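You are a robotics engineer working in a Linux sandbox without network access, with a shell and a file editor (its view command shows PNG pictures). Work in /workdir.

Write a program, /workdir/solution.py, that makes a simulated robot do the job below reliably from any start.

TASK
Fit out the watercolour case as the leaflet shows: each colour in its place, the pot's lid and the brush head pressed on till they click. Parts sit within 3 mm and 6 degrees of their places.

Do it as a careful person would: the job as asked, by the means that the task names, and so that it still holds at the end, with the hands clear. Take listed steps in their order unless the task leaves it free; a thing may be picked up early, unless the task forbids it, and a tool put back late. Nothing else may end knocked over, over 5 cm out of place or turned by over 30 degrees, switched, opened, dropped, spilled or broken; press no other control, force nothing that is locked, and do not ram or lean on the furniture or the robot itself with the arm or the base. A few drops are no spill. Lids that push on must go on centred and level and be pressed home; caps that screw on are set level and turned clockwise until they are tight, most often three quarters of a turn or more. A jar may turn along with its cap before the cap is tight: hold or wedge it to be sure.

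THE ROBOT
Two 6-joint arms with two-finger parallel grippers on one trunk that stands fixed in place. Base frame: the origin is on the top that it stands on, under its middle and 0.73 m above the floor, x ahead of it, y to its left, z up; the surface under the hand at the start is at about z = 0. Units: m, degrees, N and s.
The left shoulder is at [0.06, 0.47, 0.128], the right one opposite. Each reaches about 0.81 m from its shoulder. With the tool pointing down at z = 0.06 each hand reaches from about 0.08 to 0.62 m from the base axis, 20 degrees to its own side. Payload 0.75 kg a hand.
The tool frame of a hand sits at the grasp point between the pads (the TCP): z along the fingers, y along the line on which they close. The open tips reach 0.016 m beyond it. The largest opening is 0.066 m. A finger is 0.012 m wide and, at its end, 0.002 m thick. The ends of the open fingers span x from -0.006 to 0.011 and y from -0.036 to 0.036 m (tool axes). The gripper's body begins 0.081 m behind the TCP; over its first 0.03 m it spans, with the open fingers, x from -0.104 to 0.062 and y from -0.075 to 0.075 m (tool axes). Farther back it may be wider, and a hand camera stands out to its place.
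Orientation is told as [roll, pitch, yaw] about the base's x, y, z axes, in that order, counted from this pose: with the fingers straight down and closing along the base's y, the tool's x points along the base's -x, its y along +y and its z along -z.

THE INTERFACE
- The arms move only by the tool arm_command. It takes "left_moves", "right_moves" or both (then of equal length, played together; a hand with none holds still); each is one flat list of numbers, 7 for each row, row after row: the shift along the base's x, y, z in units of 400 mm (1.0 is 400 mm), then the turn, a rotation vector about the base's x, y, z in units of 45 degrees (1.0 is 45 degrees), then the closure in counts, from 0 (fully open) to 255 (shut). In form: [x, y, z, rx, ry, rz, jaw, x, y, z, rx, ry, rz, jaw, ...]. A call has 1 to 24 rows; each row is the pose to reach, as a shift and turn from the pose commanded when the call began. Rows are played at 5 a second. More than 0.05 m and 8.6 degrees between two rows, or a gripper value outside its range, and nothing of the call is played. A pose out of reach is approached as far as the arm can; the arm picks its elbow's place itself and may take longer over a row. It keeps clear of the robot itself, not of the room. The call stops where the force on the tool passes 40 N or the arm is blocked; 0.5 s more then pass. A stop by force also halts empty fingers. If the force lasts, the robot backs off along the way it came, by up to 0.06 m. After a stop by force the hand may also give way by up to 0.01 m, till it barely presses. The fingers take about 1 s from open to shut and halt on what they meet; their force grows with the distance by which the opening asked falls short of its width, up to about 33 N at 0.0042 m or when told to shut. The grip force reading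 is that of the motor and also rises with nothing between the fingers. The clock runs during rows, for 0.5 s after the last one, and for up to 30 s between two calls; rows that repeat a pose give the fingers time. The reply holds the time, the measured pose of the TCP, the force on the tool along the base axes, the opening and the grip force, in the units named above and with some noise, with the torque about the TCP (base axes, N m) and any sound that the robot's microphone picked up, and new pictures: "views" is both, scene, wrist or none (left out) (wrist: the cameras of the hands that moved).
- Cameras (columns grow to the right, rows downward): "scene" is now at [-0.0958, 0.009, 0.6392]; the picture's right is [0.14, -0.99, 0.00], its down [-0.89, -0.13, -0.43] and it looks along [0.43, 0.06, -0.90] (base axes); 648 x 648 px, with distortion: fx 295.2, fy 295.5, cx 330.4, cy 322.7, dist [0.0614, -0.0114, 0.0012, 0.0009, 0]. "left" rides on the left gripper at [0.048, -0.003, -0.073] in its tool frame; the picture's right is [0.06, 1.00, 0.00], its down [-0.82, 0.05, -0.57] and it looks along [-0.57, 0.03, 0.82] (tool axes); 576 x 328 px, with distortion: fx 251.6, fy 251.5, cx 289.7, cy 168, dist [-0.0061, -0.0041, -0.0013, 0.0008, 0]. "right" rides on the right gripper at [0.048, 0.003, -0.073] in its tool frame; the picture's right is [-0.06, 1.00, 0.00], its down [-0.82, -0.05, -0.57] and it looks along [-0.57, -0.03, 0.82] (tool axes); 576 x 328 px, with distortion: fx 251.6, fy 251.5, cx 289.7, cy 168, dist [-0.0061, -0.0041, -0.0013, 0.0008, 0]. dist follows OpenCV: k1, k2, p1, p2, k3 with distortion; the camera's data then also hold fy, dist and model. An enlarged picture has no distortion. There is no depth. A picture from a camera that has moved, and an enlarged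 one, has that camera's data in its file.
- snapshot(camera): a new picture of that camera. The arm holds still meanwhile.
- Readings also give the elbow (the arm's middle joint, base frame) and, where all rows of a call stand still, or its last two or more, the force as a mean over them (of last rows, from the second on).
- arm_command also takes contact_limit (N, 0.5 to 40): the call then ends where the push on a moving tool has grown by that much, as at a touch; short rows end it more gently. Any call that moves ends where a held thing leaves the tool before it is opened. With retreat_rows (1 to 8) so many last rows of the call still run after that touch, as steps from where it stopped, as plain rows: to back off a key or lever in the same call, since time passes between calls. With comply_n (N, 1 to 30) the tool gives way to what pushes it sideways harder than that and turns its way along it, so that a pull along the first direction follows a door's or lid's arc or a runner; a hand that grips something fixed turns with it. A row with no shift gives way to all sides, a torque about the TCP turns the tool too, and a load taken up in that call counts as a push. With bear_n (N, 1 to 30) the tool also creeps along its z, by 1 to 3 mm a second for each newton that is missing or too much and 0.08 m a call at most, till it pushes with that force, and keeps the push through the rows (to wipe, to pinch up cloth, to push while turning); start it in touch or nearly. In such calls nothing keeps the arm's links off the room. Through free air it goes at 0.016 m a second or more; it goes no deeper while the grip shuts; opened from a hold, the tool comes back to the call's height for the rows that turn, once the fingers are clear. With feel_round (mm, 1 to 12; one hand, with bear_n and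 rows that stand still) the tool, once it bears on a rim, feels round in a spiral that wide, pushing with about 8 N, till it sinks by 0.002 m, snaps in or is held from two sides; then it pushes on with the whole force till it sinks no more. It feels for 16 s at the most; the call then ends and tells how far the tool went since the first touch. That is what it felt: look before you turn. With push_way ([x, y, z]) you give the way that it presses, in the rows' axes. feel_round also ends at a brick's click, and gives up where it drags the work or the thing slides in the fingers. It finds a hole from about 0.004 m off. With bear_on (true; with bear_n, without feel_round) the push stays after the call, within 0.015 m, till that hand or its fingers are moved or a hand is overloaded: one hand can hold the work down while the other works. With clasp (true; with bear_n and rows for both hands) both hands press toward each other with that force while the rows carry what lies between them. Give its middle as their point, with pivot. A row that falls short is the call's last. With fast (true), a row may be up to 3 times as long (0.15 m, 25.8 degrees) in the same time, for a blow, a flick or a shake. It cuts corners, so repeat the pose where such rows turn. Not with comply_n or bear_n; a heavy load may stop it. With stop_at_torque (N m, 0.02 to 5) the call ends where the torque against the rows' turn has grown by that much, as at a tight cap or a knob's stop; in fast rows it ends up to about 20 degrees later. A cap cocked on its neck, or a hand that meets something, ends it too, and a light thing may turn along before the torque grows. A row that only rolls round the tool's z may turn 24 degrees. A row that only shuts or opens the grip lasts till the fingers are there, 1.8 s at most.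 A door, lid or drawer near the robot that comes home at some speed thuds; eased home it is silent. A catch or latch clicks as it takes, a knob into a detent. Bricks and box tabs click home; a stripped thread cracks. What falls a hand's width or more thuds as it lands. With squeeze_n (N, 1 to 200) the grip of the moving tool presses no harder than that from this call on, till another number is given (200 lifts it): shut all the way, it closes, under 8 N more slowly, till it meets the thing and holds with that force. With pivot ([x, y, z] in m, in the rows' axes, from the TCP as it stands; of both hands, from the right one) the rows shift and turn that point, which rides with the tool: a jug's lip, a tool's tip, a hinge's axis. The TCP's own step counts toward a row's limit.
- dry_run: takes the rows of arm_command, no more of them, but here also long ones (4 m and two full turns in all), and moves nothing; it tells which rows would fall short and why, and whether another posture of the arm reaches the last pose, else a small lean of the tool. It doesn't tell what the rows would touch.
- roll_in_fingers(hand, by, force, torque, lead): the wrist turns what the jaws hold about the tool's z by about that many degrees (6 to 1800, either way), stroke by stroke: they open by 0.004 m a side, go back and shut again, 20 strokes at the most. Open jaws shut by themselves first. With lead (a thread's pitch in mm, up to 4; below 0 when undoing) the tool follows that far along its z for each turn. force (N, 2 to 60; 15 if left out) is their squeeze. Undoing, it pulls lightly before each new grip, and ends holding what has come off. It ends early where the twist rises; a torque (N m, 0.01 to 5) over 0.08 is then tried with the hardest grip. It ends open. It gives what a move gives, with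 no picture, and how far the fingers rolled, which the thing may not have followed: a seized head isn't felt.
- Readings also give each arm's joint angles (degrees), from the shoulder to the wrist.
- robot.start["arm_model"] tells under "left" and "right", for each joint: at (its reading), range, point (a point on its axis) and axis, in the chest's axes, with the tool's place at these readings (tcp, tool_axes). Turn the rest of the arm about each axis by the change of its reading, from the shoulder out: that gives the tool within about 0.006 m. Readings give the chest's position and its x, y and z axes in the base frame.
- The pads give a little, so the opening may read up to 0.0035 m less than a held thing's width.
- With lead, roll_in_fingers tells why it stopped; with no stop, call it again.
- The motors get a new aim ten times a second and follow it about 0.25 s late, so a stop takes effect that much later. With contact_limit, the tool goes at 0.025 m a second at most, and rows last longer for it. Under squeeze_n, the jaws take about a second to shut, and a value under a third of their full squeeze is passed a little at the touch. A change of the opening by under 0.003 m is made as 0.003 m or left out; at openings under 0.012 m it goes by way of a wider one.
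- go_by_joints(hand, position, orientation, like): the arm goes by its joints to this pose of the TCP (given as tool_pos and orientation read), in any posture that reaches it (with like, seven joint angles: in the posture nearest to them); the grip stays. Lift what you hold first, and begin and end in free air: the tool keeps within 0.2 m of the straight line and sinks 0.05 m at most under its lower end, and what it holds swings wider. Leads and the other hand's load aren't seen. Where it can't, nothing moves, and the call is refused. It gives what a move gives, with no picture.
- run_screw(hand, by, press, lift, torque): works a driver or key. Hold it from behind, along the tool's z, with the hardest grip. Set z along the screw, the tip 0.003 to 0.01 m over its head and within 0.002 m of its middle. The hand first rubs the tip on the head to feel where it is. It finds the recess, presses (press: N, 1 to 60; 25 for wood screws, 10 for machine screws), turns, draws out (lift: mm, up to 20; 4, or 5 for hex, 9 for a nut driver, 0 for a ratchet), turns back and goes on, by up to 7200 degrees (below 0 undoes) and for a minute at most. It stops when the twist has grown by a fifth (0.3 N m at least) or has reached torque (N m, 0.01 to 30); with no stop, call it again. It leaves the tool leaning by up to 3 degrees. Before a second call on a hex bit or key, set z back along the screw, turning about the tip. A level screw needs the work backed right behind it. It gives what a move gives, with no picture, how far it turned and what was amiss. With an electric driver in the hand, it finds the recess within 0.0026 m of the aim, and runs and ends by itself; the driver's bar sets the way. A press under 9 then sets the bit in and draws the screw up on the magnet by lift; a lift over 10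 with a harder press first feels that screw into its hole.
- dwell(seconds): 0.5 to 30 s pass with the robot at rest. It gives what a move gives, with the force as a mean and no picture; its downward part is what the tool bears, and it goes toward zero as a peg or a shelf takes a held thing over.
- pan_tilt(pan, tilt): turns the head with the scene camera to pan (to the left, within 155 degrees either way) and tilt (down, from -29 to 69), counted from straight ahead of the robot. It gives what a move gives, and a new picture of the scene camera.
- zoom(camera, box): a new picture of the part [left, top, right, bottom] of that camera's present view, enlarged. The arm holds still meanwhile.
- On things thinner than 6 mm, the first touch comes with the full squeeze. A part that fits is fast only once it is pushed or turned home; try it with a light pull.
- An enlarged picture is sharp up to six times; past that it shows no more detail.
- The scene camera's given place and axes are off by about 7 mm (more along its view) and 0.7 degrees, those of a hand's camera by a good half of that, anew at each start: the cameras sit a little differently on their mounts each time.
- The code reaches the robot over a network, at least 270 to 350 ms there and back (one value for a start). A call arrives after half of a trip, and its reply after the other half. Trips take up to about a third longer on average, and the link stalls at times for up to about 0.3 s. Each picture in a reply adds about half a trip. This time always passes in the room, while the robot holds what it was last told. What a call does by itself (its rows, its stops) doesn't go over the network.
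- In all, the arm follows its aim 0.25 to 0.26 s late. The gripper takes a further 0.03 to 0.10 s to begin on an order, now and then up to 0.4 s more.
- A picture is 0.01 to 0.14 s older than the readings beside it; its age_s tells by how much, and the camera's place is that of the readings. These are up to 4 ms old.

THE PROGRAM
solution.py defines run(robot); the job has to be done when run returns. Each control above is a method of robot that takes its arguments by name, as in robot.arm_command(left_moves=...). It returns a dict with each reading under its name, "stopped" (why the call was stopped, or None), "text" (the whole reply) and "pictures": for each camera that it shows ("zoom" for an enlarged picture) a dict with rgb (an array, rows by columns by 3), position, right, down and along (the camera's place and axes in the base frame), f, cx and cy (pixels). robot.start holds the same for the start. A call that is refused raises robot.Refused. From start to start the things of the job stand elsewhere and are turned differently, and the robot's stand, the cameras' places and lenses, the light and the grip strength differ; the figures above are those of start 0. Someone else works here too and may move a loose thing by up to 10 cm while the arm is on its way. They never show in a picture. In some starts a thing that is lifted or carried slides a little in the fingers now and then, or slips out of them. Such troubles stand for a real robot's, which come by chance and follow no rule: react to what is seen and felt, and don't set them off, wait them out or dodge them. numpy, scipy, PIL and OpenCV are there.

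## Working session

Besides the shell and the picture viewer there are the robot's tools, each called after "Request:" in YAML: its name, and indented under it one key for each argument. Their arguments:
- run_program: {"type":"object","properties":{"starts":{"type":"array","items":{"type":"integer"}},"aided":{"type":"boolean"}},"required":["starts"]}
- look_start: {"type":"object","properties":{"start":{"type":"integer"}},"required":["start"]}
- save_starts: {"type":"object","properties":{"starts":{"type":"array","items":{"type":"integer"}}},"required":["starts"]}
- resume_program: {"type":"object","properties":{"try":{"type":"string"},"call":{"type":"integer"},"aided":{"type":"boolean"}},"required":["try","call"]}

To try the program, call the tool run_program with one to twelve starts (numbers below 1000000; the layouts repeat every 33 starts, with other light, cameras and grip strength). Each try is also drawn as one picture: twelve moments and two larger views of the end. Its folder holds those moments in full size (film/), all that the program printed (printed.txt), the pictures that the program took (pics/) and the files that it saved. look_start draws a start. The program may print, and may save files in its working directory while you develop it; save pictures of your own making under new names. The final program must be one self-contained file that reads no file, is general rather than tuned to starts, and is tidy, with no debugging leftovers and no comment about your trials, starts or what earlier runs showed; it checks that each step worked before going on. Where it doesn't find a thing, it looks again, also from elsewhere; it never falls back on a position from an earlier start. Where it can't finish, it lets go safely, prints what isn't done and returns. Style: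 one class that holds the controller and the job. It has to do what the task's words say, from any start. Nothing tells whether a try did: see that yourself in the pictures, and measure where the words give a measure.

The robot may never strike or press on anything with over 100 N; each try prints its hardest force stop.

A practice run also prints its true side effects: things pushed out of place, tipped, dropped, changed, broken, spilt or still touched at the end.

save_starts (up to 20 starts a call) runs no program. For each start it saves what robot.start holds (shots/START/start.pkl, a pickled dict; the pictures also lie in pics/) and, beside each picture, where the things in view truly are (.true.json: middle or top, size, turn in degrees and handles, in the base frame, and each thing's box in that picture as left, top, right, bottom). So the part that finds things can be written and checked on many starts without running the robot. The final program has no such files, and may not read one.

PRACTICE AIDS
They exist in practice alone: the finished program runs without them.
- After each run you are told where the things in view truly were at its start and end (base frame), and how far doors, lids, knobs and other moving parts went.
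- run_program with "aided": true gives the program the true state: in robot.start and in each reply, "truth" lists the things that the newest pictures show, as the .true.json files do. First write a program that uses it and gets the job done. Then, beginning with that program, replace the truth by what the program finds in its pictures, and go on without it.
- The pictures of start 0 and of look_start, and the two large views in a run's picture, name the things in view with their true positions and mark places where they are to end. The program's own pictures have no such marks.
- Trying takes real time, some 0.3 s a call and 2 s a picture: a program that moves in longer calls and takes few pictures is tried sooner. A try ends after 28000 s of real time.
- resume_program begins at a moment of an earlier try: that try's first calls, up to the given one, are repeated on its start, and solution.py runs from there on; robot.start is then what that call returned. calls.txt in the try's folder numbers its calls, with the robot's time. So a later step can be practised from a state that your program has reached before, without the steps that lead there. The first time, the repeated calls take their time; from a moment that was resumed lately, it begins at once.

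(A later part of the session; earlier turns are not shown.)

```bash
cd /workdir && cat src/e_job.py src/f_detect.py
```

```text
class Job:
    """The robot's controller and the job."""

    def __init__(self, robot):
        self.robot = robot
        self.arms = [self.make_arm(name) for name in ("left", "right")]
        self.lenses = dict(robot.start["pictures"])
        self.scene_pose = None
        self.casts = {}
        self.board = self.case = None
        self.things, self.places = [], []
        self.grasps = {model.name: grasps(model) for model in PARTS}
        self.random = np.random.default_rng(0)

    # ------------------------------------------------------------ moving

    def make_arm(self, name):
        start = self.robot.start
        arm = SimpleNamespace(name=name, jaw=0, bias=np.zeros(6), offsets=np.zeros(6), base=np.eye(4),
                              drift=np.eye(4), held=None, grasp=None, parked=False, anchored=False,
                              links=arm_links(start["arm_model"][name], start["chest position"]))
        self.read(arm, start)
        arm.aim = arm.q
        arm.stated_mount = inverse(forward(arm.links, arm.q)) @ camera_pose(start["pictures"][name])
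        arm.mount = inverse(TIPS) @ arm.stated_mount
        return arm

    def read(self, arm, reply):
        rotation = Rotation.from_euler("xyz", reply[arm.name + "_orientation"], degrees=True)
        pose = rigid(rotation.as_matrix(), 1000 * np.array(reply[arm.name + "_tool_pos"])) @ DOWN
        arm.q = backward(arm.links, pose)
        arm.opening = 1000 * reply[arm.name + "_width"]
        arm.force = np.array(reply.get(arm.name + "_mean force", reply[arm.name + "_contact_force"]))

    def tool(self, arm, q=None):
        """Where the tool truly is, by the calibration, when the joints read q."""
        bare = forward(arm.links, (arm.q if q is None else q) + arm.offsets)
        return arm.drift @ arm.base @ bare @ TIPS

    def joints(self, arm, tool):
        bare = inverse(arm.drift @ arm.base) @ tool @ inverse(TIPS)
        return backward(arm.links, bare) - arm.offsets

    def play(self, arm, aims, **options):
        """Plays these joint aims as rows, in as many calls as needed."""
        for first in range(0, len(aims), 24):
            part = aims[first:first + 24]
            start = forward(arm.links, arm.aim)
            rows = [[*(gap(pose, start) / np.repeat([400, 45 * DEG], 3)), arm.jaw]
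                    for pose in forward(arm.links, part)]
            reply = self.robot.arm_command(**{arm.name + "_moves": np.ravel(rows).tolist()},
                                           views="none", **options)
            self.read(arm, reply)
            arm.aim = part[-1]
            if reply["stopped"] or "bear_n" in options:
                arm.aim, arm.anchored = arm.q, False
            if reply["stopped"] and "bear_n" not in options:
                raise RuntimeError(reply["stopped"])
        return reply

    def move(self, arm, path, pace=40, free=True):
        """Moves through these joint angles at pace mm a row; in free air, it learns the aims' bias."""
        path, aims = np.vstack([arm.q, path]), [arm.aim]
        for start, goal in zip(path, path[1:]):
            heading = np.sign(goal - start) * (np.abs(goal - start) > 1e-6)
            for q, share, step in ((start, 0.7, 40), (goal, 1, pace)):
                aim = q + lead(q, share * heading) + arm.bias
                poses = forward(arm.links, np.linspace(aims[-1], aim, 9))
                steps = np.array([gap(a, b) for a, b in zip(poses, poses[1:])]).reshape(8, 2, 3)
                count = int(8 * (np.linalg.norm(steps, axis=2) / [step, 8 * DEG]).max()) + 1
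                aims += [*np.linspace(aims[-1], aim, count + 1)[1:]]
        self.play(arm, np.array([*aims[1:], aim]))
        if free and arm.anchored:
            arm.bias = arm.bias + 0.4 * np.clip(goal - arm.q, -DEG, DEG) * np.abs(heading)
        elif free:
            arm.aim, arm.bias = arm.q + lead(arm.q, heading), np.zeros(6)
            arm.anchored = np.abs(goal - start).max() > 3 * DEG

    def reach(self, arm, pose, tolerance=1.0, pace=12, tries=10):
        """Moves the tool straight to a pose, till it, or the foot of what it holds, is there."""
        size, foot = 30, np.eye(4)
        if arm.held:
            size = max(size, arm.held.shape.half[0])
            foot = inverse(arm.grasp) @ shift(-arm.held.shape.half[2] * Z)
        weights = np.array([1, 1, 0.35, 40, 40, size])
        for _ in range(tries):
            start = self.tool(arm)
            way, error = gap(pose, start), weights * gap(pose @ foot, start @ foot)
            if np.linalg.norm(error) < tolerance:
                break
            if np.linalg.norm(error) < 2.5:
                slopes = [gap(near @ foot, start @ foot) for near in self.tool(arm, arm.q + 1e-4 * np.eye(6))]
                path = arm.q + thrifty_step((weights * slopes).T / 1e-4, error)
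            else:
                shares = np.linspace(0, 1, 2 + int(np.linalg.norm(way[:3]) / 40))[1:]
                path = self.joints(arm, np.array([nudged(start, share * way) for share in shares]))
            self.move(arm, path, pace)

    def grip(self, arm, opening, **options):
        arm.jaw = float(np.clip(255 * (1 - opening / FULL_OPENING), 0, 255))
        self.play(arm, np.array([arm.aim] * 2), **options)

    def raised(self, arm, pose, height):
        """Joint angles for a tool pose lifted to a height, and drawn in where that is out of reach."""
        pose = shift(max(height - pose[2, 3], 0) * Z) @ pose
        inward = unit((arm.links.shoulder - pose[:3, 3]) * [1, 1, 0])
        q = self.joints(arm, shift(np.outer(np.arange(0, 200, 4), inward)) @ pose)
        return q[np.argmax(q[:, 2] > POSTURE[0, 2] - 4 * DEG)]

    def travel(self, arm, goal):
        """Takes the tool up, across and down to a pose, on the lowest way that is clear."""
        arm.drift, arm.parked = np.eye(4), False
        start, points = self.tool(arm), gripper_points(arm.opening)
        if arm.held:
            load = carry(inverse(arm.grasp), arm.held.shape.hull)
            points = np.vstack([points, np.column_stack([load, np.zeros(len(load))])])
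        obstacles, routes = self.obstacles(arm.held), []
        for height in min(start[2, 3], goal[2, 3]) + np.arange(0, 240, 12):
            first, last = self.raised(arm, start, height), self.raised(arm, goal, height)
            halfway = self.tool(arm, (first + last) / 2)
            inward = unit(([300, 0.6 * arm.links.shoulder[1], 0] - halfway[:3, 3]) * [1, 1, 0])
            for detour in (0, 120):
                route = [first, self.raised(arm, shift(detour * inward) @ halfway, height), last]
                poses = self.tool(arm, np.linspace(route[:2], route[1:], 25).reshape(-1, 6))
                room = min(clearance(poses, points, obstacles).min(), 16)
                routes.append((height + 0.3 * detour - 40 * room, route))
            if min(routes, key=lambda entry: entry[0])[0] < height - 40 * 16:
                break
        route = min(routes, key=lambda entry: entry[0])[1]
        path = [arm.q]
        for q in [*route, self.joints(arm, goal)]:
            if np.abs(q - path[-1]).max() > 0.05 * DEG:
                path.append(q)
        self.move(arm, path[1:] or path, 30 if arm.held else 45)

    def park(self, arm):
        """Takes the arm out of the scene camera's view."""
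        side = np.sign(arm.links.shoulder[1])
        pose = shift(arm.links.shoulder + [230, 110 * side, 130]) @ turn(Z, 25 * DEG * side) @ DOWN
        if self.case:
            self.travel(arm, self.tool(arm, backward(arm.links, pose)))
        else:
            self.move(arm, backward(arm.links, pose))
        arm.parked = True

    def make_room(self, worker):
        """Parks every arm but the one that is to work."""
        for arm in self.arms:
            if arm is not worker and not arm.parked:
                self.park(arm)

    # ------------------------------------------------------------ looking

    def zoom(self, camera, pose, points):
        """An enlarged picture from the camera, which stands at pose, that takes in these points."""
        lens = self.lenses[camera]
        size = np.array(lens["rgb"].shape[1::-1])
        local = carry(inverse(pose), points)
        local[:, 2] = np.maximum(local[:, 2], 0.5 * np.abs(local[:, :2]).max(1))
        matrix = np.array([[lens["f"], 0, lens["cx"]], [0, lens["f"], lens["cy"]], [0, 0, 1]])
        pixels = cv2.projectPoints(local, np.zeros(3), np.zeros(3), matrix,
                                   np.array(lens.get("dist", np.zeros(5))))[0][:, 0]
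        low, high = np.clip(pixels.min(0), 0, size), np.clip(pixels.max(0), 0, size)
        half = size / 2 * max(((high - low) / size).max(), 1 / 6)
        middle = np.clip((low + high) / 2, half, size - half)
        box = np.r_[middle - half, middle + half].round().astype(int).tolist()
        return self.robot.zoom(camera=camera, box=box)["pictures"]["zoom"]

    def scene_view(self, centre, half):
        corners = centre + grid((-1, 1), (-1, 1), (-1, 1)) * half
        return make_view(self.zoom("scene", self.scene_pose, corners), self.scene_pose)

    def hand_view(self, arm, points):
        picture = self.zoom(arm.name, self.tool(arm) @ arm.mount, points)
        arm.q = backward(arm.links, camera_pose(picture) @ inverse(arm.stated_mount))
        view = make_view(picture, self.tool(arm) @ arm.mount)
        sections = np.hstack([finger_corners(arm.opening, depth) for depth in (0, 70)])
        for finger in carry(self.tool(arm), sections):
            hull = cv2.convexHull(project(view, finger).round().astype(np.int32))
            cv2.fillConvexPoly(view.free, hull, 0)
        view.free = cv2.erode(view.free, np.ones((9, 9), np.uint8))
        return view

    def find_case(self):
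        """Finds the case and its board, and calibrates the scene camera on them."""
        self.scene_pose = camera_pose(self.robot.pan_tilt(pan=8, tilt=58)["pictures"]["scene"])
        middle = np.array([380, 60, 23.0])
        view = self.scene_view(middle, (220, 330, 0))
        poses = shift(middle) @ turn(Z, DEG * np.arange(-30, 31, 2))
        scores, shifts = search(view, CASE, poses, shift(middle), 200, 2.5, count=64)
        best = np.unravel_index(scores.argmax(), scores.shape)
        case = self.case = SimpleNamespace(shape=CASE, pose=shift(shifts[best[1:]]) @ poses[best[0]])
        level = leeway((50, 50, 0.01), (0.01, 0.01, 10))
        for half, lengths, degrees in (((170, 420, 0), 10, 1), ((105, 145, 12), 1, 0.05)):
            view = self.scene_view(case.pose[:3, 3], half)
            fit(view, [(case, level)], camera=leeway(lengths, degrees), reaches=(5, 4, 3, 2))
            if self.board is None:
                self.board = SimpleNamespace(shape=BOARD, pose=case.pose @ shift((0, 0, -17)))
                fit(view, [(case, level), (self.board, level)], camera=leeway(lengths, degrees),
                    reaches=(5, 4, 3, 2, 2))
            self.scene_pose = view.pose
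        self.things, self.places = [self.board, case], leaflet(case)
        self.balance(view, "scene")
        return case.match > 0.5


    # ------------------------------------------------------------ finding parts

    def supports(self):
        return [self.board, self.case] + [place.thing for place in self.places
                                          if place.thing and place.shape is CARRIER]

    def ground(self, points, margin=0.0):
        """Height of the table, the board, the case or a fitted carrier under these points."""
        height = np.zeros(points.shape[:-1])
        for thing in self.supports():
            local = spin(inverse(thing.pose), points - thing.pose[:3, 3])
            over = (np.abs(local[..., :2]) < thing.shape.half[:2] + margin).all(-1)
            height[over] = thing.pose[2, 3] + thing.shape.half[2]
        return height

    def balance(self, view, camera):
        """Works out how white looks in a view; the first one of a camera has to show the case."""
        if camera not in self.casts:
            top = carry(self.case.pose, grid((-88, -25, 30, 88), np.arange(-125, 126, 10), [11]))
            pixels = project(view, top)
            cast = np.median(sample(view.smooth, pixels[in_sight(view, pixels)]), 0) / WOOD
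            self.casts[camera] = cast / cast.mean()
        pixels = grid(*[np.linspace(5, size - 5, 16) for size in view.free.shape[::-1]])
        pixels = pixels[in_sight(view, pixels)]
        rays = spin(view.pose, np.column_stack([(pixels - view.centre) / view.f, np.ones(len(pixels))]))
        height = self.ground(view.pose[:3, 3] + rays * (12 - view.pose[2, 3]) / rays[:, 2:])
        colours = np.array([np.ones(3), SLATE, WOOD])[np.digitize(height, (6, 20))]
        ratios = sample(view.smooth, pixels) / self.casts[camera] / colours
        level = ratios.mean(1)
        plain = np.argsort(ratios.std(1) / (level + 1e-9))[:len(level) * 2 // 3]
        view.white = self.casts[camera] * np.percentile(level[plain], 70)
        rim = carry(self.board.pose, grid((-1, 1), (-1, 1), [1])[[0, 1, 3, 2, 0]] * BOARD.half)
        for a, b in zip(rim, rim[1:]):
            points = np.linspace(a, b, 80)
            points = points[(points - view.pose[:3, 3]) @ view.pose[:3, 2] > 40]
            cv2.polylines(view.free, [project(view, points).round().astype(np.int32)], False, 0, 6)
        return view

    def settle(self, view, thing):
        """Slides a thing along its line of sight to where it rests best; returns the misfit."""
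        place = thing.pose[:3, 3]
        ray = place - view.pose[:3, 3]
        hull = spin(thing.pose, thing.shape.hull)
        lows = np.arange(0, 46.0)
        places = place + np.outer((lows - hull[:, 2].min() - place[2]) / ray[2], ray)
        points = places[:, None] + hull
        sunk = (self.ground(points, -2) - points[..., 2]).max(1).clip(0)
        if lies_flat(thing.pose):
            misfit = sunk + (lows - self.ground(places, 1)).clip(0)
        else:
            clear = points[..., 2] - self.ground(points, 2)
            raised = hull[:, 2] > hull[:, 2].min() + 8
            misfit = sunk + clear.min(1).clip(0) + 0.6 * clear[:, raised].min(1).clip(0)
        thing.pose = rigid(thing.pose[:3, :3], places[np.argmin(misfit - 0.001 * lows)])
        return misfit.min()

    def candidates(self, view, model, centre, extent):
        """Spots at which the picture may show this model, each with a merit and some rough poses."""
        cell = 3.0 if model is CARRIER else 2.0
        poses = attitudes(model, cell)
        upright = poses[:, 2, 2] > 0.999
        blocks = int(np.ceil(extent * max(model.half[2], 7) / view.pose[2, 3] / cell / 0.9))
        spots = []
        for offset in grid(*[(np.arange(blocks) * 2 + 1 - blocks) * extent / blocks] * 2):
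            middle = np.r_[centre[:2] + offset, 8 + model.half[2]]
            scores, shifts = search(view, model, shift(middle) @ poses, shift(middle),
                                    extent / blocks + cell, cell)
            scores[upright] *= 1.1
            best = scores.max(0)
            for i, j in np.argwhere((best == cv2.dilate(best, np.ones((7, 7)))) & (best > 0.36)):
                near = np.s_[max(i - 3, 0):i + 4, max(j - 3, 0):j + 4]
                local = scores[(slice(None), *near)].reshape(len(poses), -1)
                top = np.r_[np.argmax(local.max(1) * upright), np.argsort(-local.max(1))[:32]]
                rough = shift(middle + shifts[near].reshape(-1, 3)[local[top].argmax(1)]) @ poses[top]
                merit = local[top].max(1) * colour_fit(view, model, rough).max(1)
                chosen = np.unique(np.r_[0, 1 + np.argsort(-merit[1:])[:5]])
                spots.append(SimpleNamespace(view=view, merit=merit.max(), place=rough[merit.argmax(), :3, 3],
                                             poses=rough[chosen[merit[chosen] > 0.7 * merit.max()]]))
        return [spot for spot in spots if spot.merit > 0.25]

    def examine(self, view, model, pose, others, extent=3):
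        """Refines a rough pose, and rates (.score) how well the picture shows the model there."""
        thing = SimpleNamespace(shape=model, pose=pose, view=view)
        scale = pixels_per_mm(view, pose[:3, 3])
        if lies_flat(pose):
            prior, turns = leeway((5, 5, 1), (0.7, 0.7, 10)), grid([0], [0], (-6, -3, 0, 3, 6))
        else:
            step = min(5, 100 / model.half.max())
            prior, turns = leeway((5, 5, 1.5), 10), step * grid(*[range(-2, 3)] * 3)
        self.settle(view, thing)
        align(view, thing, extent, turns, others=others)
        fit(view, [(thing, prior)], others, reaches=(round(1.5 + scale), 3, 2))
        misfit = self.settle(view, thing)
        fit(view, [(thing, prior)], others, reaches=(3, 2, 2))
        thing.paints = colour_fit(view, model, thing.pose[None], others)[0]
        thing.score = (thing.match * thing.paints.max() * min(1, thing.share + 0.3) - 0.03 * misfit
                       + 0.06 * (pose[2, 2] > 0.999) - 0.04 * (pose[2, 2] < -0.1))
        return thing

    def off_limits(self, place):
        """Whether a place belongs to the leaflet or to the neighbour's work."""
        x, y, _ = carry(inverse(self.case.pose), place[None])[0]
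        return not -428 < y < 505 or (x > 195 and abs(y) < 235)

    def detect(self, spots, model, count):
        """The things of this model at these spots that don't overlap any other, the best first."""
        def overlaps(view, place, things):
            eye = view.pose[:3, 3]
            loose = [thing for thing in things if all(thing is not s for s in self.supports())]
            return covered(place[None] + 10 * unit(place - eye), eye, loose)[0]

        examined, kept = [], []
        for spot in sorted(spots, key=lambda spot: -spot.merit):
            sure = [thing for thing in examined if thing.score > model.sure]
            if len(examined) > 4 * count + 3 or (len(sure) >= count and len(examined) > count + 1):
                break
            if self.off_limits(spot.place) or overlaps(spot.view, spot.place, self.things + sure):
                continue
            thing = best_of(self.examine(spot.view, model, pose, self.things) for pose in spot.poses)
            variants = [] if lies_flat(thing.pose) else [levelled(thing.pose)]
            if model is CARRIER:
                variants += [thing.pose @ shift(way * CELL_PITCH * X) for way in (1, -1)]
            examined.append(best_of([thing] + [self.examine(spot.view, model, pose, self.things)
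                                               for pose in variants]))
        for thing in sorted(examined, key=lambda thing: -thing.score):
            if thing.score > 0.3 and not overlaps(thing.view, thing.pose[:3, 3], kept):
                kept.append(thing)
        return kept

    def missing(self, model):
        """How many things of this model are still to be found."""
        wanted = max(1, sum(place.shape is model for place in self.places))
        return wanted - sum(thing.shape is model for thing in self.things)

    def collect(self, tiles, extent):
        """Adds the missing things that these (view, centre) pairs surely show; returns the doubtful."""
        doubtful = []
        for model in PARTS:
            count = self.missing(model)
            if count:
                spots = [spot for view, centre in tiles
                         for spot in self.candidates(view, model, centre, extent)]
                found = self.detect(spots, model, count)
                sure = [thing for thing in found[:count] if thing.score > model.sure]
                self.things += sure
                doubtful += found[len(sure):]
        return sorted(doubtful, key=lambda thing: -thing.score)

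    def inspect(self, point, distance=210):
        """Looks for the missing things around a point, from the side that the scene camera misses."""
        away, choices = unit((point - self.scene_pose[:3, 3]) * [1, 1, 0]), []
        for arm in self.arms:
            tools = self.viewpoints(arm, point, distance)
            sides = unit((tools @ arm.mount)[:, :3, 3] - point) @ away
            choices += zip(self.strain(arm, tools) + 8 * np.abs(sides - 0.4), [arm] * len(tools), tools)
        if choices:
            _, arm, tool = min(choices, key=lambda choice: choice[0])
            self.make_room(arm)
            self.grip(arm, FULL_OPENING)
            self.travel(arm, tool)
            view = self.hand_view(arm, point + 0.45 * distance * grid((-1, 1), (-1, 1), [0]))
            self.collect([(self.balance(view, arm.name), point)], 0.35 * distance)

    def survey(self):
        """Finds all parts that are not in their places: by the scene camera, then by the hands'."""
        self.make_room(None)
        self.things = [self.board, self.case] + [place.thing for place in self.places if place.thing]
        centres = carry(self.case.pose, grid((-135, 135), (-300, -30, 240, 430), [-8]))
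        doubtful = self.collect([(self.balance(self.scene_view(centre, (165, 165, 0)), "scene"), centre)
                                 for centre in centres], 135)
        sweep = carry(self.case.pose, grid((-190, -60, 60, 180), np.arange(460, -400, -120), [-8]))
        hints = [(thing.shape, thing.pose[:3, 3]) for thing in doubtful[:12]]
        for model, point in hints + [(None, point) for point in sweep]:
            if any(self.missing(part) for part in PARTS if (model is None or model is part) and part is not STAND):
                self.inspect(point, 260 if model is None or model is CARRIER else 190)
```

```bash
cd /workdir && cat src/g_plan.py src/h_calibrate.py src/i_handle.py src/j_run.py src/z_run.py
```

```text
    # ------------------------------------------------------------ planning

    def obstacles(self, *ignored):
        """The parts and what stands fixed: table, cleats, leaflet, wall, neighbour, robot."""
        foot = self.case.pose @ shift(-self.case.pose[2, 3] * Z)
        fixed = [solid((3000, 3000, 100), shift(-50 * Z)),
                 solid((210, 40, 44), foot), solid((40, 292, 44), foot),
                 solid((12, 425, 400), foot @ shift((195, 12, 0)) @ turn(Y, 30 * DEG) @ shift(200 * Z)),
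                 solid((100, 3000, 2000), foot @ shift(415 * X)),
                 solid((330, 600, 24), foot @ shift(-725 * Y)),
                 solid((290, 600, 150), foot @ shift(-755 * Y)),
                 solid((130, 130, 1400), np.eye(4), True)]
        for arm in self.arms:
            base = shift(arm.links.shoulder * [1, 1, 0])
            fixed += [solid((216, 216, 24), base, True), solid((160, 160, 340), base, True)]
        return fixed + [thing for thing in self.things if all(thing is not i for i in ignored)]

    def strain(self, arm, tools):
        """A cost of the arm's posture at each tool pose; infinite out of reach."""
        q = self.joints(arm, tools)
        slack = np.minimum(q - POSTURE[0], POSTURE[1] - q) / DEG
        lean = angle_between(tools[..., :3, 2], -Z) / DEG
        cost = np.exp(-slack.clip(0) / 12) @ [1, 1, 5, 1, 2, 1] + (lean / 25) ** 2
        return np.where((slack.min(-1) > 0) & (lean < 65), cost, np.inf)

    def grasp_costs(self, arm, model, pose, obstacles, wanted=True):
        """For each grasp of a model at this pose, its least cost and the tool pose that has it."""
        options = self.grasps[model.name]
        tools = pose @ symmetries(model)[:, None] @ options.poses
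        cost = np.where(wanted & (tools[..., 2, 2] < -0.4), options.costs, np.inf)
        for lift in (0, 30):
            open_ = np.isfinite(cost)
            if open_.any():
                cost[open_] += self.strain(arm, shift(lift * Z) @ tools[open_]) / 2
        for width in np.unique(options.widths):
            open_ = np.isfinite(cost) & (options.widths == width)
            if open_.any():
                room = clearance(tools[open_], gripper_points(width + 8), obstacles)
                cost[open_] += np.where(room > 0.3, 3 / (room.clip(0) + 0.5), np.inf)
        return cost.min(0), tools[cost.argmin(0), np.arange(cost.shape[1])]

    def resting_poses(self, thing, near, count=200):
        """Free places where a thing can be put down, level, on the way to a point."""
        model, poses = thing.shape, []
        obstacles = [obstacle for obstacle in self.obstacles(thing, self.board)[1:]]
        hull = np.column_stack([model.hull, np.zeros(len(model.hull))])
        faces = [Z] if thing.pose[2, 2] > 0.4 else [Z, Z, X, Y][:3 if model.is_round else 4]
        for _ in range(12 * count):
            pose = turn(Z, self.random.uniform(0, 2 * np.pi)) @ levelled(np.eye(4), faces[len(poses) % len(faces)])
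            pose[:2, 3] = self.case.pose[:2, 3] + self.random.uniform((-230, -380), (140, 380))
            points = carry(pose, model.hull)
            ground = np.r_[self.ground(points, 6), self.ground(points, -6)]
            if np.ptp(ground) < 1:
                pose[2, 3] = ground[0] - points[:, 2].min()
                poses.append(pose)
        poses = np.array(poses)
        room = clearance(poses, hull, obstacles)
        detour = sum(np.linalg.norm(poses[:, :3, 3] - end, axis=1) for end in (thing.pose[:3, 3], near))
        cost = np.where(room > 10, detour / 250 + 20 / room.clip(1), np.inf)
        best = [i for i in np.argsort(cost)[:count] if np.isfinite(cost[i])]
        return poses[best], cost[best]

    def plan(self, thing, seat):
        """The next transfer that brings a thing to its seat: arm, grasp, and where to put it."""
        model, obstacles = thing.shape, self.obstacles(thing)
        picks = [self.grasp_costs(arm, model, thing.pose, obstacles) for arm in self.arms]
        seats = [self.grasp_costs(arm, model, seat, obstacles) for arm in self.arms]
        plans = []

        def consider(side, puts, extra, final):
            cost = picks[side][0] + puts[0] + extra
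            best = cost.argmin()
            grasp = inverse(thing.pose) @ picks[side][1][best]
            plans.append(SimpleNamespace(
                cost=cost[best], arm=self.arms[side], grasp=grasp, final=final,
                width=self.grasps[model.name].widths[best], goal=puts[1][best] @ inverse(grasp)))

        for side in (0, 1):
            consider(side, seats[side], 0, True)
        if min(plan.cost for plan in plans) > 9:
            for pose, detour in zip(*self.resting_poses(thing, seat[:3, 3])):
                puts = [self.grasp_costs(arm, model, pose, obstacles,
                                         np.isfinite(np.minimum(pick[0], end[0])))
                        for arm, pick, end in zip(self.arms, picks, seats)]
                onward = min(25 + 10 * (1 - pose[2, 2]),
                             *[(put[0] + end[0]).min() for put, end in zip(puts, seats)])
                for side in (0, 1):
                    consider(side, puts[side], 2 + detour + onward, False)
        best = min(plans, key=lambda plan: plan.cost)
        return best if np.isfinite(best.cost) else None

    def plan_rest(self, arm):
        """A free spot nearby where the arm can put down what it holds."""
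        poses, costs = self.resting_poses(arm.held, arm.held.pose[:3, 3])
        tools = poses @ arm.grasp
        room = clearance(tools, gripper_points(arm.opening + 9), self.obstacles(arm.held))
        return poses[np.argmin(costs + self.strain(arm, tools).clip(0, 99) + 30 * (1 - room).clip(0))]

    # ------------------------------------------------------------ calibrating

    def viewpoints(self, arm, target, distance):
        """Tool poses from which the hand camera looks down on a point, the easiest first."""
        tools = all_pairs(turn(Z, DEG * np.arange(0, 360, 20)) @ DOWN, turn(Y, DEG * np.arange(-30, 31, 15)))
        in_view = carry(tools @ arm.mount, distance * unit(np.array([[0, -0.3, 1.0]])))[:, 0]
        tools = shift(target - in_view) @ tools
        cost = self.strain(arm, tools)
        cost[clearance(tools, gripper_points(FULL_OPENING), self.obstacles()) < 25] = np.inf
        return tools[[i for i in np.argsort(cost) if np.isfinite(cost[i])]]

    def calibrate_mount(self, arm):
        """Finds how the hand camera sits relative to the fingertips."""
        corners = grid([0], (-45, 45), (30, -25))
        view = self.hand_view(arm, carry(self.tool(arm), corners))
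        view.pose, view.free[:] = arm.mount, 1
        fingers = SimpleNamespace(shape=finger_shape(arm.opening), pose=np.eye(4))
        align(view, fingers, 9, depths=np.arange(-12, 13, 2))
        fit(view, [(fingers, leeway(4, 0.3))], reaches=(6, 5, 4, 3, 2, 2))
        arm.mount = inverse(fingers.pose) @ arm.mount
        return fingers.match

    def calibrate(self, arm):
        """Fits the arm's joint offsets and base to sightings of the case from unlike postures."""
        targets = carry(self.case.pose, grid((-50, 50), (-70, 70), [11]))
        tools = np.vstack([self.viewpoints(arm, target, distance)[:14]
                           for target in targets for distance in (215, 260)])
        postures, sightings = self.joints(arm, tools) * [3, 2, 2, 1, 1, 0.7], []
        novelty = -self.strain(arm, tools)

        def misfits(x):
            arm.offsets, arm.base = x[:6], nudged(shift(arm.links.shoulder), x[6:]) @ shift(-arm.links.shoulder)
            errors = [gap(self.tool(arm, q), tool) * np.repeat([1, 200], 3) for q, tool in sightings]
            return np.r_[np.ravel(errors), x / np.repeat([3 * DEG, 12, 1.2 * DEG], (6, 3, 3))]

        x = np.zeros(12)
            chosen = novelty.argmax()
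            distances = np.linalg.norm(postures - postures[chosen], axis=1)
            novelty = np.minimum(novelty, distances) if tried else distances
            self.travel(arm, tools[chosen])
            if not tried:
                self.calibrate_mount(arm)
            view = self.hand_view(arm, carry(self.case.pose, CASE.hull))
            seen = SimpleNamespace(shape=CASE, pose=self.case.pose)
            rough = len(sightings) < 3
            align(view, seen, 45 if rough else 15, grid(*[(-3, 0, 3)] * 2, range(-8, 9, 2)) * (1 if rough else 0.4),
                  (-14, -7, 0, 7, 14) if rough else (-4, 0, 4))
            fit(view, [(seen, leeway(15, 5))], reaches=(8, 6, 5, 4, 3, 2, 2))
            if seen.match > 0.45:
                self.balance(view, arm.name)
                sightings.append((arm.q, self.case.pose @ inverse(seen.pose) @ self.tool(arm)))
                x = least_squares(misfits, x, loss="soft_l1", x_scale="jac").x
                misfits(x)
            if len(sightings) == 7:
                return
        raise RuntimeError("the %s hand's camera doesn't show the case" % arm.name)

    # ------------------------------------------------------------ handling

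    def look_at(self, arm, *boxes):
        """A hand view of some (model, pose, margin) boxes."""
        corners = [carry(pose, grid((-1, 1), (-1, 1), (-1, 1)) * (model.half + [margin, margin, 0]))
                   for model, pose, margin in boxes]
        return self.balance(self.hand_view(arm, np.vstack(corners)), arm.name)

    def refind(self, arm, thing):
        """Measures a loose thing with the hand camera, near where it was last seen."""
        model, others = thing.shape, [other for other in self.things if other is not thing]
        view = self.look_at(arm, (model, thing.pose, 22))
        poses = [thing.pose]
        if model is CARRIER:
            poses += [thing.pose @ shift(way * CELL_PITCH * X) for way in (1, -1)]
        seen = best_of(self.examine(view, model, pose, others, 10) for pose in poses)
        if seen.score < model.sure + 0.1 or not lies_flat(seen.pose):
            spots = sorted(self.candidates(view, model, thing.pose[:3, 3], 20), key=lambda spot: -spot.merit)
            poses = [levelled(seen.pose)] + [pose for spot in spots[:3] for pose in spot.poses]
            seen = best_of([seen] + [self.examine(view, model, pose, others) for pose in poses])
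        thing.score = seen.score
        if seen.score < model.sure - 0.12:
            raise RuntimeError("the %s is not where it was" % model.name)
        thing.pose, thing.paints = nearest_twin(model, seen.pose, thing.pose), seen.paints

    def approach(self, thing, plan):
        """Brings the hand before a thing and looks at it; tells whether the plan still holds."""
        arm, before = plan.arm, thing.pose
        tool, obstacles = thing.pose @ plan.grasp, self.obstacles(thing)
        opening = next((opening for opening in np.minimum(plan.width + np.array([18, 13]), FULL_OPENING)
                        if clearance(tool[None], gripper_points(opening), obstacles) > 2), plan.width + 8)
        self.make_room(arm)
        self.grip(arm, opening)
        back = (60 if thing.shape is CARRIER else 32) + self.standing_out(thing.shape, plan.grasp)
        self.travel(arm, tool @ shift(-back * Z))
        self.refind(arm, thing)
        change = gap(thing.pose, before)
        return np.linalg.norm(change[:3]) < 6 and np.linalg.norm(change[3:]) < 6 * DEG

    def standing_out(self, model, grasp):
        """How far a gripped thing reaches up between the fingers."""
        points = carry(inverse(grasp), model.hull)
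        return -points[np.abs(points[:, 0]) < 14, 2].min()

    def take(self, thing, plan):
        """Grips a thing and lifts it."""
        arm, tool = plan.arm, thing.pose @ plan.grasp
        self.reach(arm, tool @ shift(-(5 + self.standing_out(thing.shape, plan.grasp)) * Z), 1.3)
        self.reach(arm, tool, 1.0, 6, 4)
        self.move(arm, arm.q)
        self.grip(arm, 0)
        off = gap(inverse(self.tool(arm)) @ thing.pose, inverse(plan.grasp))
        arm.held, arm.grasp = thing, inverse(nudged(inverse(plan.grasp), off * [1, 0, 1, 0, 1, 0]))
        if not plan.width - 5 < arm.opening < plan.width + 2.5:
            raise RuntimeError("the fingers closed to %.0f mm on the %s" % (arm.opening, thing.shape.name))
        self.reach(arm, shift(30 * Z) @ self.tool(arm), 5, 10)

    def measure_grasp(self, arm):
        """Finds how the held thing sits between the fingers."""
        thing = arm.held
        view = self.look_at(arm, (thing.shape, self.tool(arm) @ inverse(arm.grasp), 12))
        tool = self.tool(arm)
        before = thing.pose = tool @ inverse(arm.grasp)
        align(view, thing, 8, np.outer(np.arange(-15, 16, 3), tool[:3, 1]), (-6, -3, 0, 3, 6))
        starts = [thing.pose, *shift(spin(tool, grid((-1.5, 0, 1.5), [0], (-1.5, 0, 1.5)))) @ before]
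        thing.pose = before
        fit_best(view, thing, starts, [(thing, leeway((1.5, 0.5, 1), (0.7, 3, 0.7), tool))])
        if thing.match < 0.3:
            raise RuntimeError("the %s is not seen in the hand" % thing.shape.name)
        thing.pose = nearest_twin(thing.shape, thing.pose, before)
        arm.grasp = inverse(thing.pose) @ tool

    def register(self, arm, place):
        """Corrects the arm's calibration, for the moment, on what the hand camera shows around a place."""
        base = place.base.thing
        view = self.look_at(arm, (place.shape, self.seat(place), 45))
        if arm.held:
            arm.held.pose = self.tool(arm) @ inverse(arm.grasp)
        priors = [(self.case, None)]
        if base is not self.case:
            priors.append((base, leeway((0.4, 0.4, 0.1), (0.1, 0.1, 0.3))))
        latest, view.pose = view.pose, inverse(arm.drift) @ view.pose
        starts = [latest, *shift(grid((-1.6, 0, 1.6), (-1.6, 0, 1.6), [0])) @ view.pose]
        fit_best(view, view, starts, priors, self.things, leeway(1.2, 0.25))
        arm.drift = view.pose @ inverse(latest) @ arm.drift

    def seat(self, place):
        return place.base.thing.pose @ place.seat

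    def lower(self, arm, goal, height):
        """Lowers the held thing, as far as it goes, to a height above a pose; returns its height."""
        self.move(arm, self.joints(arm, shift(height * Z) @ goal @ arm.grasp), 2.5, free=False)
        return self.height(arm, goal)

    def height(self, arm, goal):
        return (self.tool(arm) @ inverse(arm.grasp) - goal)[2, 3]

    def bear(self, arm, force, rows=5, **options):
        """Presses straight down with a force; tells whether something clicked."""
        reply = self.play(arm, np.array([arm.aim] * rows), bear_n=force, push_way=[0, 0, -1], **options)
        return "click" in reply["text"]

    def let_go(self, arm):
        thing, width = arm.held, arm.opening
        self.move(arm, arm.q, free=False)
        thing.pose, arm.held = self.tool(arm) @ inverse(arm.grasp), None
        self.grip(arm, width + 9)
        back = self.standing_out(thing.shape, arm.grasp)
        self.reach(arm, self.tool(arm) @ shift(-(back + 6) * Z), 3, 8, 2)
        self.reach(arm, self.tool(arm) @ shift(-30 * Z), 5, 20, 2)

    def put_down(self, arm, goal):
        """Sets the held thing down on a free spot."""
        self.travel(arm, shift(18 * Z) @ goal @ arm.grasp)
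        self.measure_grasp(arm)
        self.reach(arm, shift(6 * Z) @ goal @ arm.grasp, 1.5)
        for height in (-3, -6, -9):
            if self.lower(arm, goal, height) > height + 2:
                break
        thing = arm.held
        self.let_go(arm)
        thing.pose = shift((goal - thing.pose)[2, 3] * Z) @ thing.pose

    def aim_at(self, arm, place, goal):
        """Looks at the held thing and at its place; returns the pose that it is to have there."""
        self.measure_grasp(arm)
        self.register(arm, place)
        return nearest_twin(place.shape, self.seat(place), goal)

    def put_in(self, arm, goal, place):
        """Puts the held thing into its place, by what the hand camera shows of both."""
        self.travel(arm, shift((place.depth + 20) * Z) @ goal @ arm.grasp)
        goal = self.aim_at(arm, place, goal)
        self.reach(arm, shift((place.depth + 5) * Z) @ goal @ arm.grasp, 1.2)
        for attempt in range(4):
            goal = self.aim_at(arm, place, goal)
            self.reach(arm, shift((place.depth + 2.8) * Z) @ goal @ arm.grasp, 0.55)
            height = self.lower(arm, goal, place.depth - 6)
            if attempt and height > place.depth - 2.2:
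                self.bear(arm, 10, feel_round=3)
                height = self.height(arm, goal)
            if height < place.depth - 2.2:
                break
            self.reach(arm, shift(5 * Z) @ self.tool(arm), 1.2, tries=2)
        for height in np.arange(place.depth - 10, -6, -4):
            if self.lower(arm, goal, height) > height + 4:
                break
        if place.press:
            self.bear(arm, place.press, 12)
        self.let_go(arm)

    def check(self, arm, thing, place):
        """Measures a thing that was put in, and tells whether it sits in its place."""
        self.register(arm, place)
        view = self.look_at(arm, (thing.shape, self.seat(place), 15))
        released = thing.pose
        align(view, thing, 4, others=self.things)
        starts = [thing.pose, released, nearest_twin(thing.shape, self.seat(place), released)]
        thing.pose = released
        fit_best(view, thing, starts, [(thing, leeway(2, 5))], self.things)
        thing.pose = nearest_twin(thing.shape, thing.pose, self.seat(place))
        off = gap(thing.pose, self.seat(place))
        return thing.match > 0.4 and np.linalg.norm(off[:2]) < 2.2 and off[2] < 2 and np.linalg.norm(off[3:]) < 4 * DEG

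    # ------------------------------------------------------------ the job

    def choose(self, place):
        """The loose thing that belongs in a place, if it has been found."""
        loose = [thing for thing in self.things if thing.shape is place.shape
                 and all(thing is not other.thing for other in self.places)]
        if place.shape is not PAN or not loose:
            return min(loose, key=lambda thing: np.linalg.norm((thing.pose - self.seat(place))[:3, 3]), default=None)
        vacant = [other.name for other in self.places if other.shape is PAN and not other.thing]
        columns = [list(PAINTS).index(name) for name in vacant]
        pairs = linear_sum_assignment(np.array([thing.paints[columns] for thing in loose]), True)
        return {vacant[column]: loose[row] for row, column in zip(*pairs)}.get(place.name)

    def advance(self, place):
        """Makes one transfer of the part that belongs in a place."""
        thing = self.choose(place)
        plan = thing and self.plan(thing, self.seat(place))
        if not plan:
            raise RuntimeError("the %s is not found within reach" % place.name)
        if not self.approach(thing, plan) or self.choose(place) is not thing:
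            return
        self.take(thing, plan)
        if not plan.final:
            return self.put_down(plan.arm, plan.goal)
        self.put_in(plan.arm, plan.goal, place)
        if self.check(plan.arm, thing, place):
            place.thing = thing
            thing.pose = levelled(thing.pose)
            thing.pose[2, 3] = self.seat(place)[2, 3]

    def recover(self):
        """Frees the hands after a step went wrong, and looks at everything anew."""
        for arm in self.arms:
            if not arm.parked:
                if arm.held and arm.opening > 5:
                    self.reach(arm, shift(25 * Z) @ self.tool(arm), 5, 8, 2)
                    arm.held.pose = self.tool(arm) @ inverse(arm.grasp)
                    self.put_down(arm, self.plan_rest(arm))
                arm.held = None
                self.grip(arm, min(arm.opening + 9, FULL_OPENING))
                self.reach(arm, shift(40 * Z) @ self.tool(arm), 5, 8, 2)
        self.survey()

    def run(self):
        self.prepare()
        for place in self.places:
            for _ in range(6):
                if place.base.thing and not place.thing:
                    try:
                        self.advance(place)
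                    except RuntimeError as trouble:
                        self.note(trouble)
                        self.recover()
        self.make_room(None)

    def note(self, trouble):
        print("Trying again:", trouble)

    def prepare(self):
        self.make_room(None)
        self.find_case()
        for arm in self.arms:
            self.calibrate(arm)
            self.park(arm)
        self.survey()

def run(robot):
    Job(robot).run()
```

```bash
cd /workdir && cat build.sh dev/devjob.py dev/off.py dev/l.sh dev/s.py dev/ed.py; cat solution.py; ls runs | tail -5; du -sh runs; df -h . | tail -1
```

```text
#!/bin/bash
cd /workdir; cat src/[a-z]_*.py > main.py
import pickle,copy,time,os
from main import *
import main
np.set_printoptions(precision=2,suppress=True,linewidth=200)
def short(p):return gap(p,np.eye(4))/np.repeat([1,DEG],3)
def dg(a,b):return gap(a,b)/np.repeat([1,DEG],3)
MODELS={m.name:m for m in(*PARTS,CASE,BOARD)}
def draw(v,things,others=(),sc=1):
    im=cv2.resize(np.ascontiguousarray(np.clip(v.rgb,0,255).astype(np.uint8)[...,::-1]),None,fx=sc,fy=sc,interpolation=cv2.INTER_CUBIC)
    for t in things:
        e=visible_edges(v,t,others);off,st=seek_edges(v,e,2);tol=0.6+0.12*pixels_per_mm(v,t.pose[:3,3])
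        for p,w,o,s in zip(e.pixels,e.weights,off,st):
            f=np.exp(-.5*(o/tol)**2)*np.sqrt(s*s/(s*s+9))
            cv2.circle(im,tuple(int(x) for x in np.round(((p+.5)*sc-.5)*16)),int(8+16*w),(0,int(255*f),int(255*(1-f))),-1,cv2.LINE_AA,4)
    return im
class Dev(Job):
    def __init__(s,robot):
        s.pics=[];s.tag='';s.out=open('log.txt','w');s.n=0;s.t=0;s.truth=robot.start.get('truth',[]);os.makedirs('dbg',exist_ok=True);super().__init__(robot)
    def log(s,*a):print(s.n,'%.0fs'%s.t,*[('%.2f'%x if isinstance(x,float) else x) for x in a],file=s.out,flush=True)
    def read(s,arm,reply):
        super().read(arm,reply);s.t=reply.get('t',0);s.reply=reply
        if reply.get('stopped'):s.log('STOPPED',reply['stopped'])
        if 'sound' in reply.get('text','') or 'click' in reply.get('text',''):s.log('SOUND',[l for l in reply['text'].split('\n') if 'sound' in l or 'click' in l])
    def show(s,label,things,v=None,others=None):
        im=draw(v or s.view,things,s.things if others is None else others);cv2.putText(im,f'{s.n} {label}',(4,14),0,.5,(0,255,255));cv2.imwrite(f'dbg/{s.n:03d}_{label.split()[0]}.png',im)
    def hand_view(s,arm,points):
        v=s.view=super().hand_view(arm,points);s.n+=1
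        s.keep(dict(n=s.n,casts=s.casts,drift=arm.drift,placed={p.name:[i for i,t in enumerate(s.things) if t is p.thing] for p in s.places if p.thing},camera=arm.name,rgb=v.rgb.astype(np.uint8),f=v.f,centre=v.centre,pose=v.pose,tag=s.tag,opening=arm.opening,tool=s.tool(arm),q=arm.q,free=np.packbits(v.free),held=arm.held and arm.held.shape.name,grasp=arm.grasp,things=[(t.shape.name,t.pose.copy()) for t in s.things]))
        return v
    def keep(s,d):pickle.dump(d,open(f'dbg/{s.n:03d}.pkl','wb'))
    def survey(s):
        super().survey();s.log('survey',[(t.shape.name,round(float(t.score),2)) for t in s.things if hasattr(t,'score') and t.score<.66],'missing',[m.name for m in PARTS if s.missing(m)])
    def inspect(s,point,distance=210):
        n=len(s.things);super().inspect(point,distance);s.log('inspect',point,[(t.shape.name,round(float(t.score),2),t.pose[:3,3],t.pose[2,2].round(2)) for t in s.things[n:]]);s.show('inspect',s.things[n:])
    def plan(s,thing,seat):
        p=super().plan(thing,seat)
        if p:s.log('== plan',s.tag,p.arm.name,'final' if p.final else 'stage',float(p.cost),'lean',(angle_between(np.array([(thing.pose@p.grasp)[:3,2],(p.goal@p.grasp)[:3,2]]),-Z)/DEG).round(),thing.pose[:3,3].round(),p.goal[:3,3].round())
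        return p
    def advance(s,place):
        s.tag=place.name;return super().advance(place)
    def refind(s,arm,thing):
        b=thing.pose
        try:super().refind(arm,thing)
        finally:s.log('refind',float(thing.score),dg(thing.pose,b));s.show('refind %.2f'%thing.score,[thing])
    def take(s,thing,plan):
        try:super().take(thing,plan)
        finally:s.log('took',plan.arm.opening,float(plan.width))
    def measure_grasp(s,arm):
        b=inverse(arm.grasp)
        try:super().measure_grasp(arm)
        finally:s.log('  grasp',float(arm.held.match),dg(inverse(arm.grasp),b));s.show('grasp',[arm.held],others=())
    def register(s,arm,place):
        b=arm.drift;bp=place.base.thing.pose;super().register(arm,place);base=place.base.thing;T=s.tool(arm)
        s.log('  reg',float(s.case.match),float(base.match),dg(T,inverse(arm.drift)@T),*(['base',dg(base.pose,bp)[[0,1,5]]] if base is not s.case else []))
        s.show('register',[s.case]+[base]*(base is not s.case)+[arm.held]*bool(arm.held))
    def lower(s,arm,goal,height):
        s.goal=goal;a=dg(s.tool(arm)@inverse(arm.grasp),goal);r=super().lower(arm,goal,height)
        s.log('  lower',float(height),a[[0,1,2,5]],'->',dg(s.tool(arm)@inverse(arm.grasp),goal),'f',arm.force.round());return r
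    def bear(s,arm,force,rows=5,**k):
        t=s.t;r=super().bear(arm,force,rows,**k)
        s.log('  BEAR',force,k,'%.0fs'%(s.t-t),dg(s.tool(arm)@inverse(arm.grasp),s.goal),'f',arm.force.round(),[v for kk,v in s.reply.items() if 'since' in kk],s.reply['stopped']);return r
    def let_go(s,arm):
        super().let_go(arm)
    def note(s,trouble):s.log('TROUBLE',trouble)
    def check(s,arm,thing,place):
        r=super().check(arm,thing,place);s.log('CHECK',place.name,r,float(thing.match),dg(thing.pose,s.seat(place)));s.show('check',[thing]);return r
    def dump(s):
        pickle.dump(dict(start=s.robot.start,pics=s.pics,case=s.case.pose,scene=s.scene_pose,board=s.board.pose,casts=s.casts,arms=[{k:v for k,v in vars(a).items() if k!='held'} for a in s.arms]),open('log.pkl','wb'))
import sys,glob,os
os.environ['OMP_NUM_THREADS']=os.environ['OPENBLAS_NUM_THREADS']='1'
sys.path.insert(0,'/workdir');sys.path.insert(0,'/workdir/dev')
from devjob import *
from plot import sheet
def rundir(run):return sorted(glob.glob('/workdir/runs/'+run+'*'))[0]
def load(run,n):
    """An offline job, frozen at hand view n."""
    p=pickle.load(open(f'{rundir(run)}/dbg/{n:03d}.pkl','rb'))
    J=Job.__new__(Job);J.things=[SimpleNamespace(shape=MODELS[m],pose=q) for m,q in p['things']]
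    J.board,J.case=J.things[:2];J.places=leaflet(J.case);J.casts=p['casts'];J.grasps={m.name:grasps(m) for m in PARTS} if 0 else None
    for pl in J.places:
        if 'placed' in p:
            if p['placed'].get(pl.name):pl.thing=J.things[p['placed'][pl.name][0]]
        elif pl.base.thing:
            pl.thing=next((t for t in J.things if t.shape is pl.shape and np.linalg.norm((t.pose-J.seat(pl))[:3,3])<1.5),None)
    v=make_view(dict(rgb=p['rgb'],f=p['f'],cx=p['centre'][0],cy=p['centre'][1]),p['pose'])
    v.free=np.unpackbits(p['free'])[:v.free.size].reshape(v.free.shape).copy()
    J.p=p;J.view=v;J.look_at=lambda *a,**k:J.balance(v,p['camera']);J.tool=lambda arm,q=None:arm.drift@inverse(p.get('drift',np.eye(4)))@p['tool']
    J.arm=SimpleNamespace(name=p['camera'],opening=p['opening'],grasp=p['grasp'],drift=p.get('drift',np.eye(4)),held=None)
    if p['held']:
        c=[t for t in J.things if t.shape.name==p['held'] and all(t is not pl.thing for pl in J.places)]
        J.arm.held=min(c,key=lambda t:np.linalg.norm((t.pose-p['tool'])[:3,3]))
    return J
def nearest(J,name=None):
    T=J.p['tool'];c=[t for t in J.things[2:] if name in(None,t.shape.name)]
    return min(c,key=lambda t:np.linalg.norm((inverse(T)@t.pose)[:3,3]*[1,1,.1]))
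def numbers(run,kind):return sorted(int(os.path.basename(f)[:-len(kind)-5]) for f in glob.glob(f'{rundir(run)}/dbg/*_{kind}.png'))
#!/bin/bash
# l.sh RUN [grep pattern]
grep -E "${2:-.}" /workdir/runs/$1*/log.txt -h | sed 's/  */ /g; s/\[ /[/g; s/ \]/]/g; s/stopped in row [0-9]* //; s/; the commanded pose.*//; s/\. / /g; s/\.\]/]/g' | cut -c1-${3:-150}
import sys,glob,cv2,os
sys.path.insert(0,'/workdir/dev')
from plot import sheet
run=sorted(glob.glob('/workdir/runs/'+sys.argv[1]+'*'))[0];F=[]
for a in sys.argv[4:]:F+=sorted(glob.glob(f'{run}/dbg/*{a}*.png'))
sc=float(sys.argv[3]);print([os.path.basename(f) for f in F])
sheet([cv2.resize(cv2.imread(f),None,fx=sc,fy=sc,interpolation=cv2.INTER_AREA) for f in F],int(sys.argv[2]))
def sub(path,a,b,count=1):
    path='/workdir/'+path;s=open(path).read();assert a in s,(path,a);open(path,'w').write(s.replace(a,b) if count==0 else s.replace(a,b,count))
def between(path,a,b,new):
    path='/workdir/'+path;s=open(path).read();i=s.index(a);j=s.index(b,i) if b else len(s);open(path,'w').write(s[:i]+new+s[j:])
import sys
sys.path.insert(0,'/workdir');sys.path.insert(0,'/workdir/dev')
from devjob import *
def run(robot):
    J=Dev(robot)
    try:J.run()
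    finally:J.dump()
019_start3
020_start1
021_start1
022_start1
023_start1
1.4G	runs
/dev/vda        252G  3.2G   78G   4% /
```

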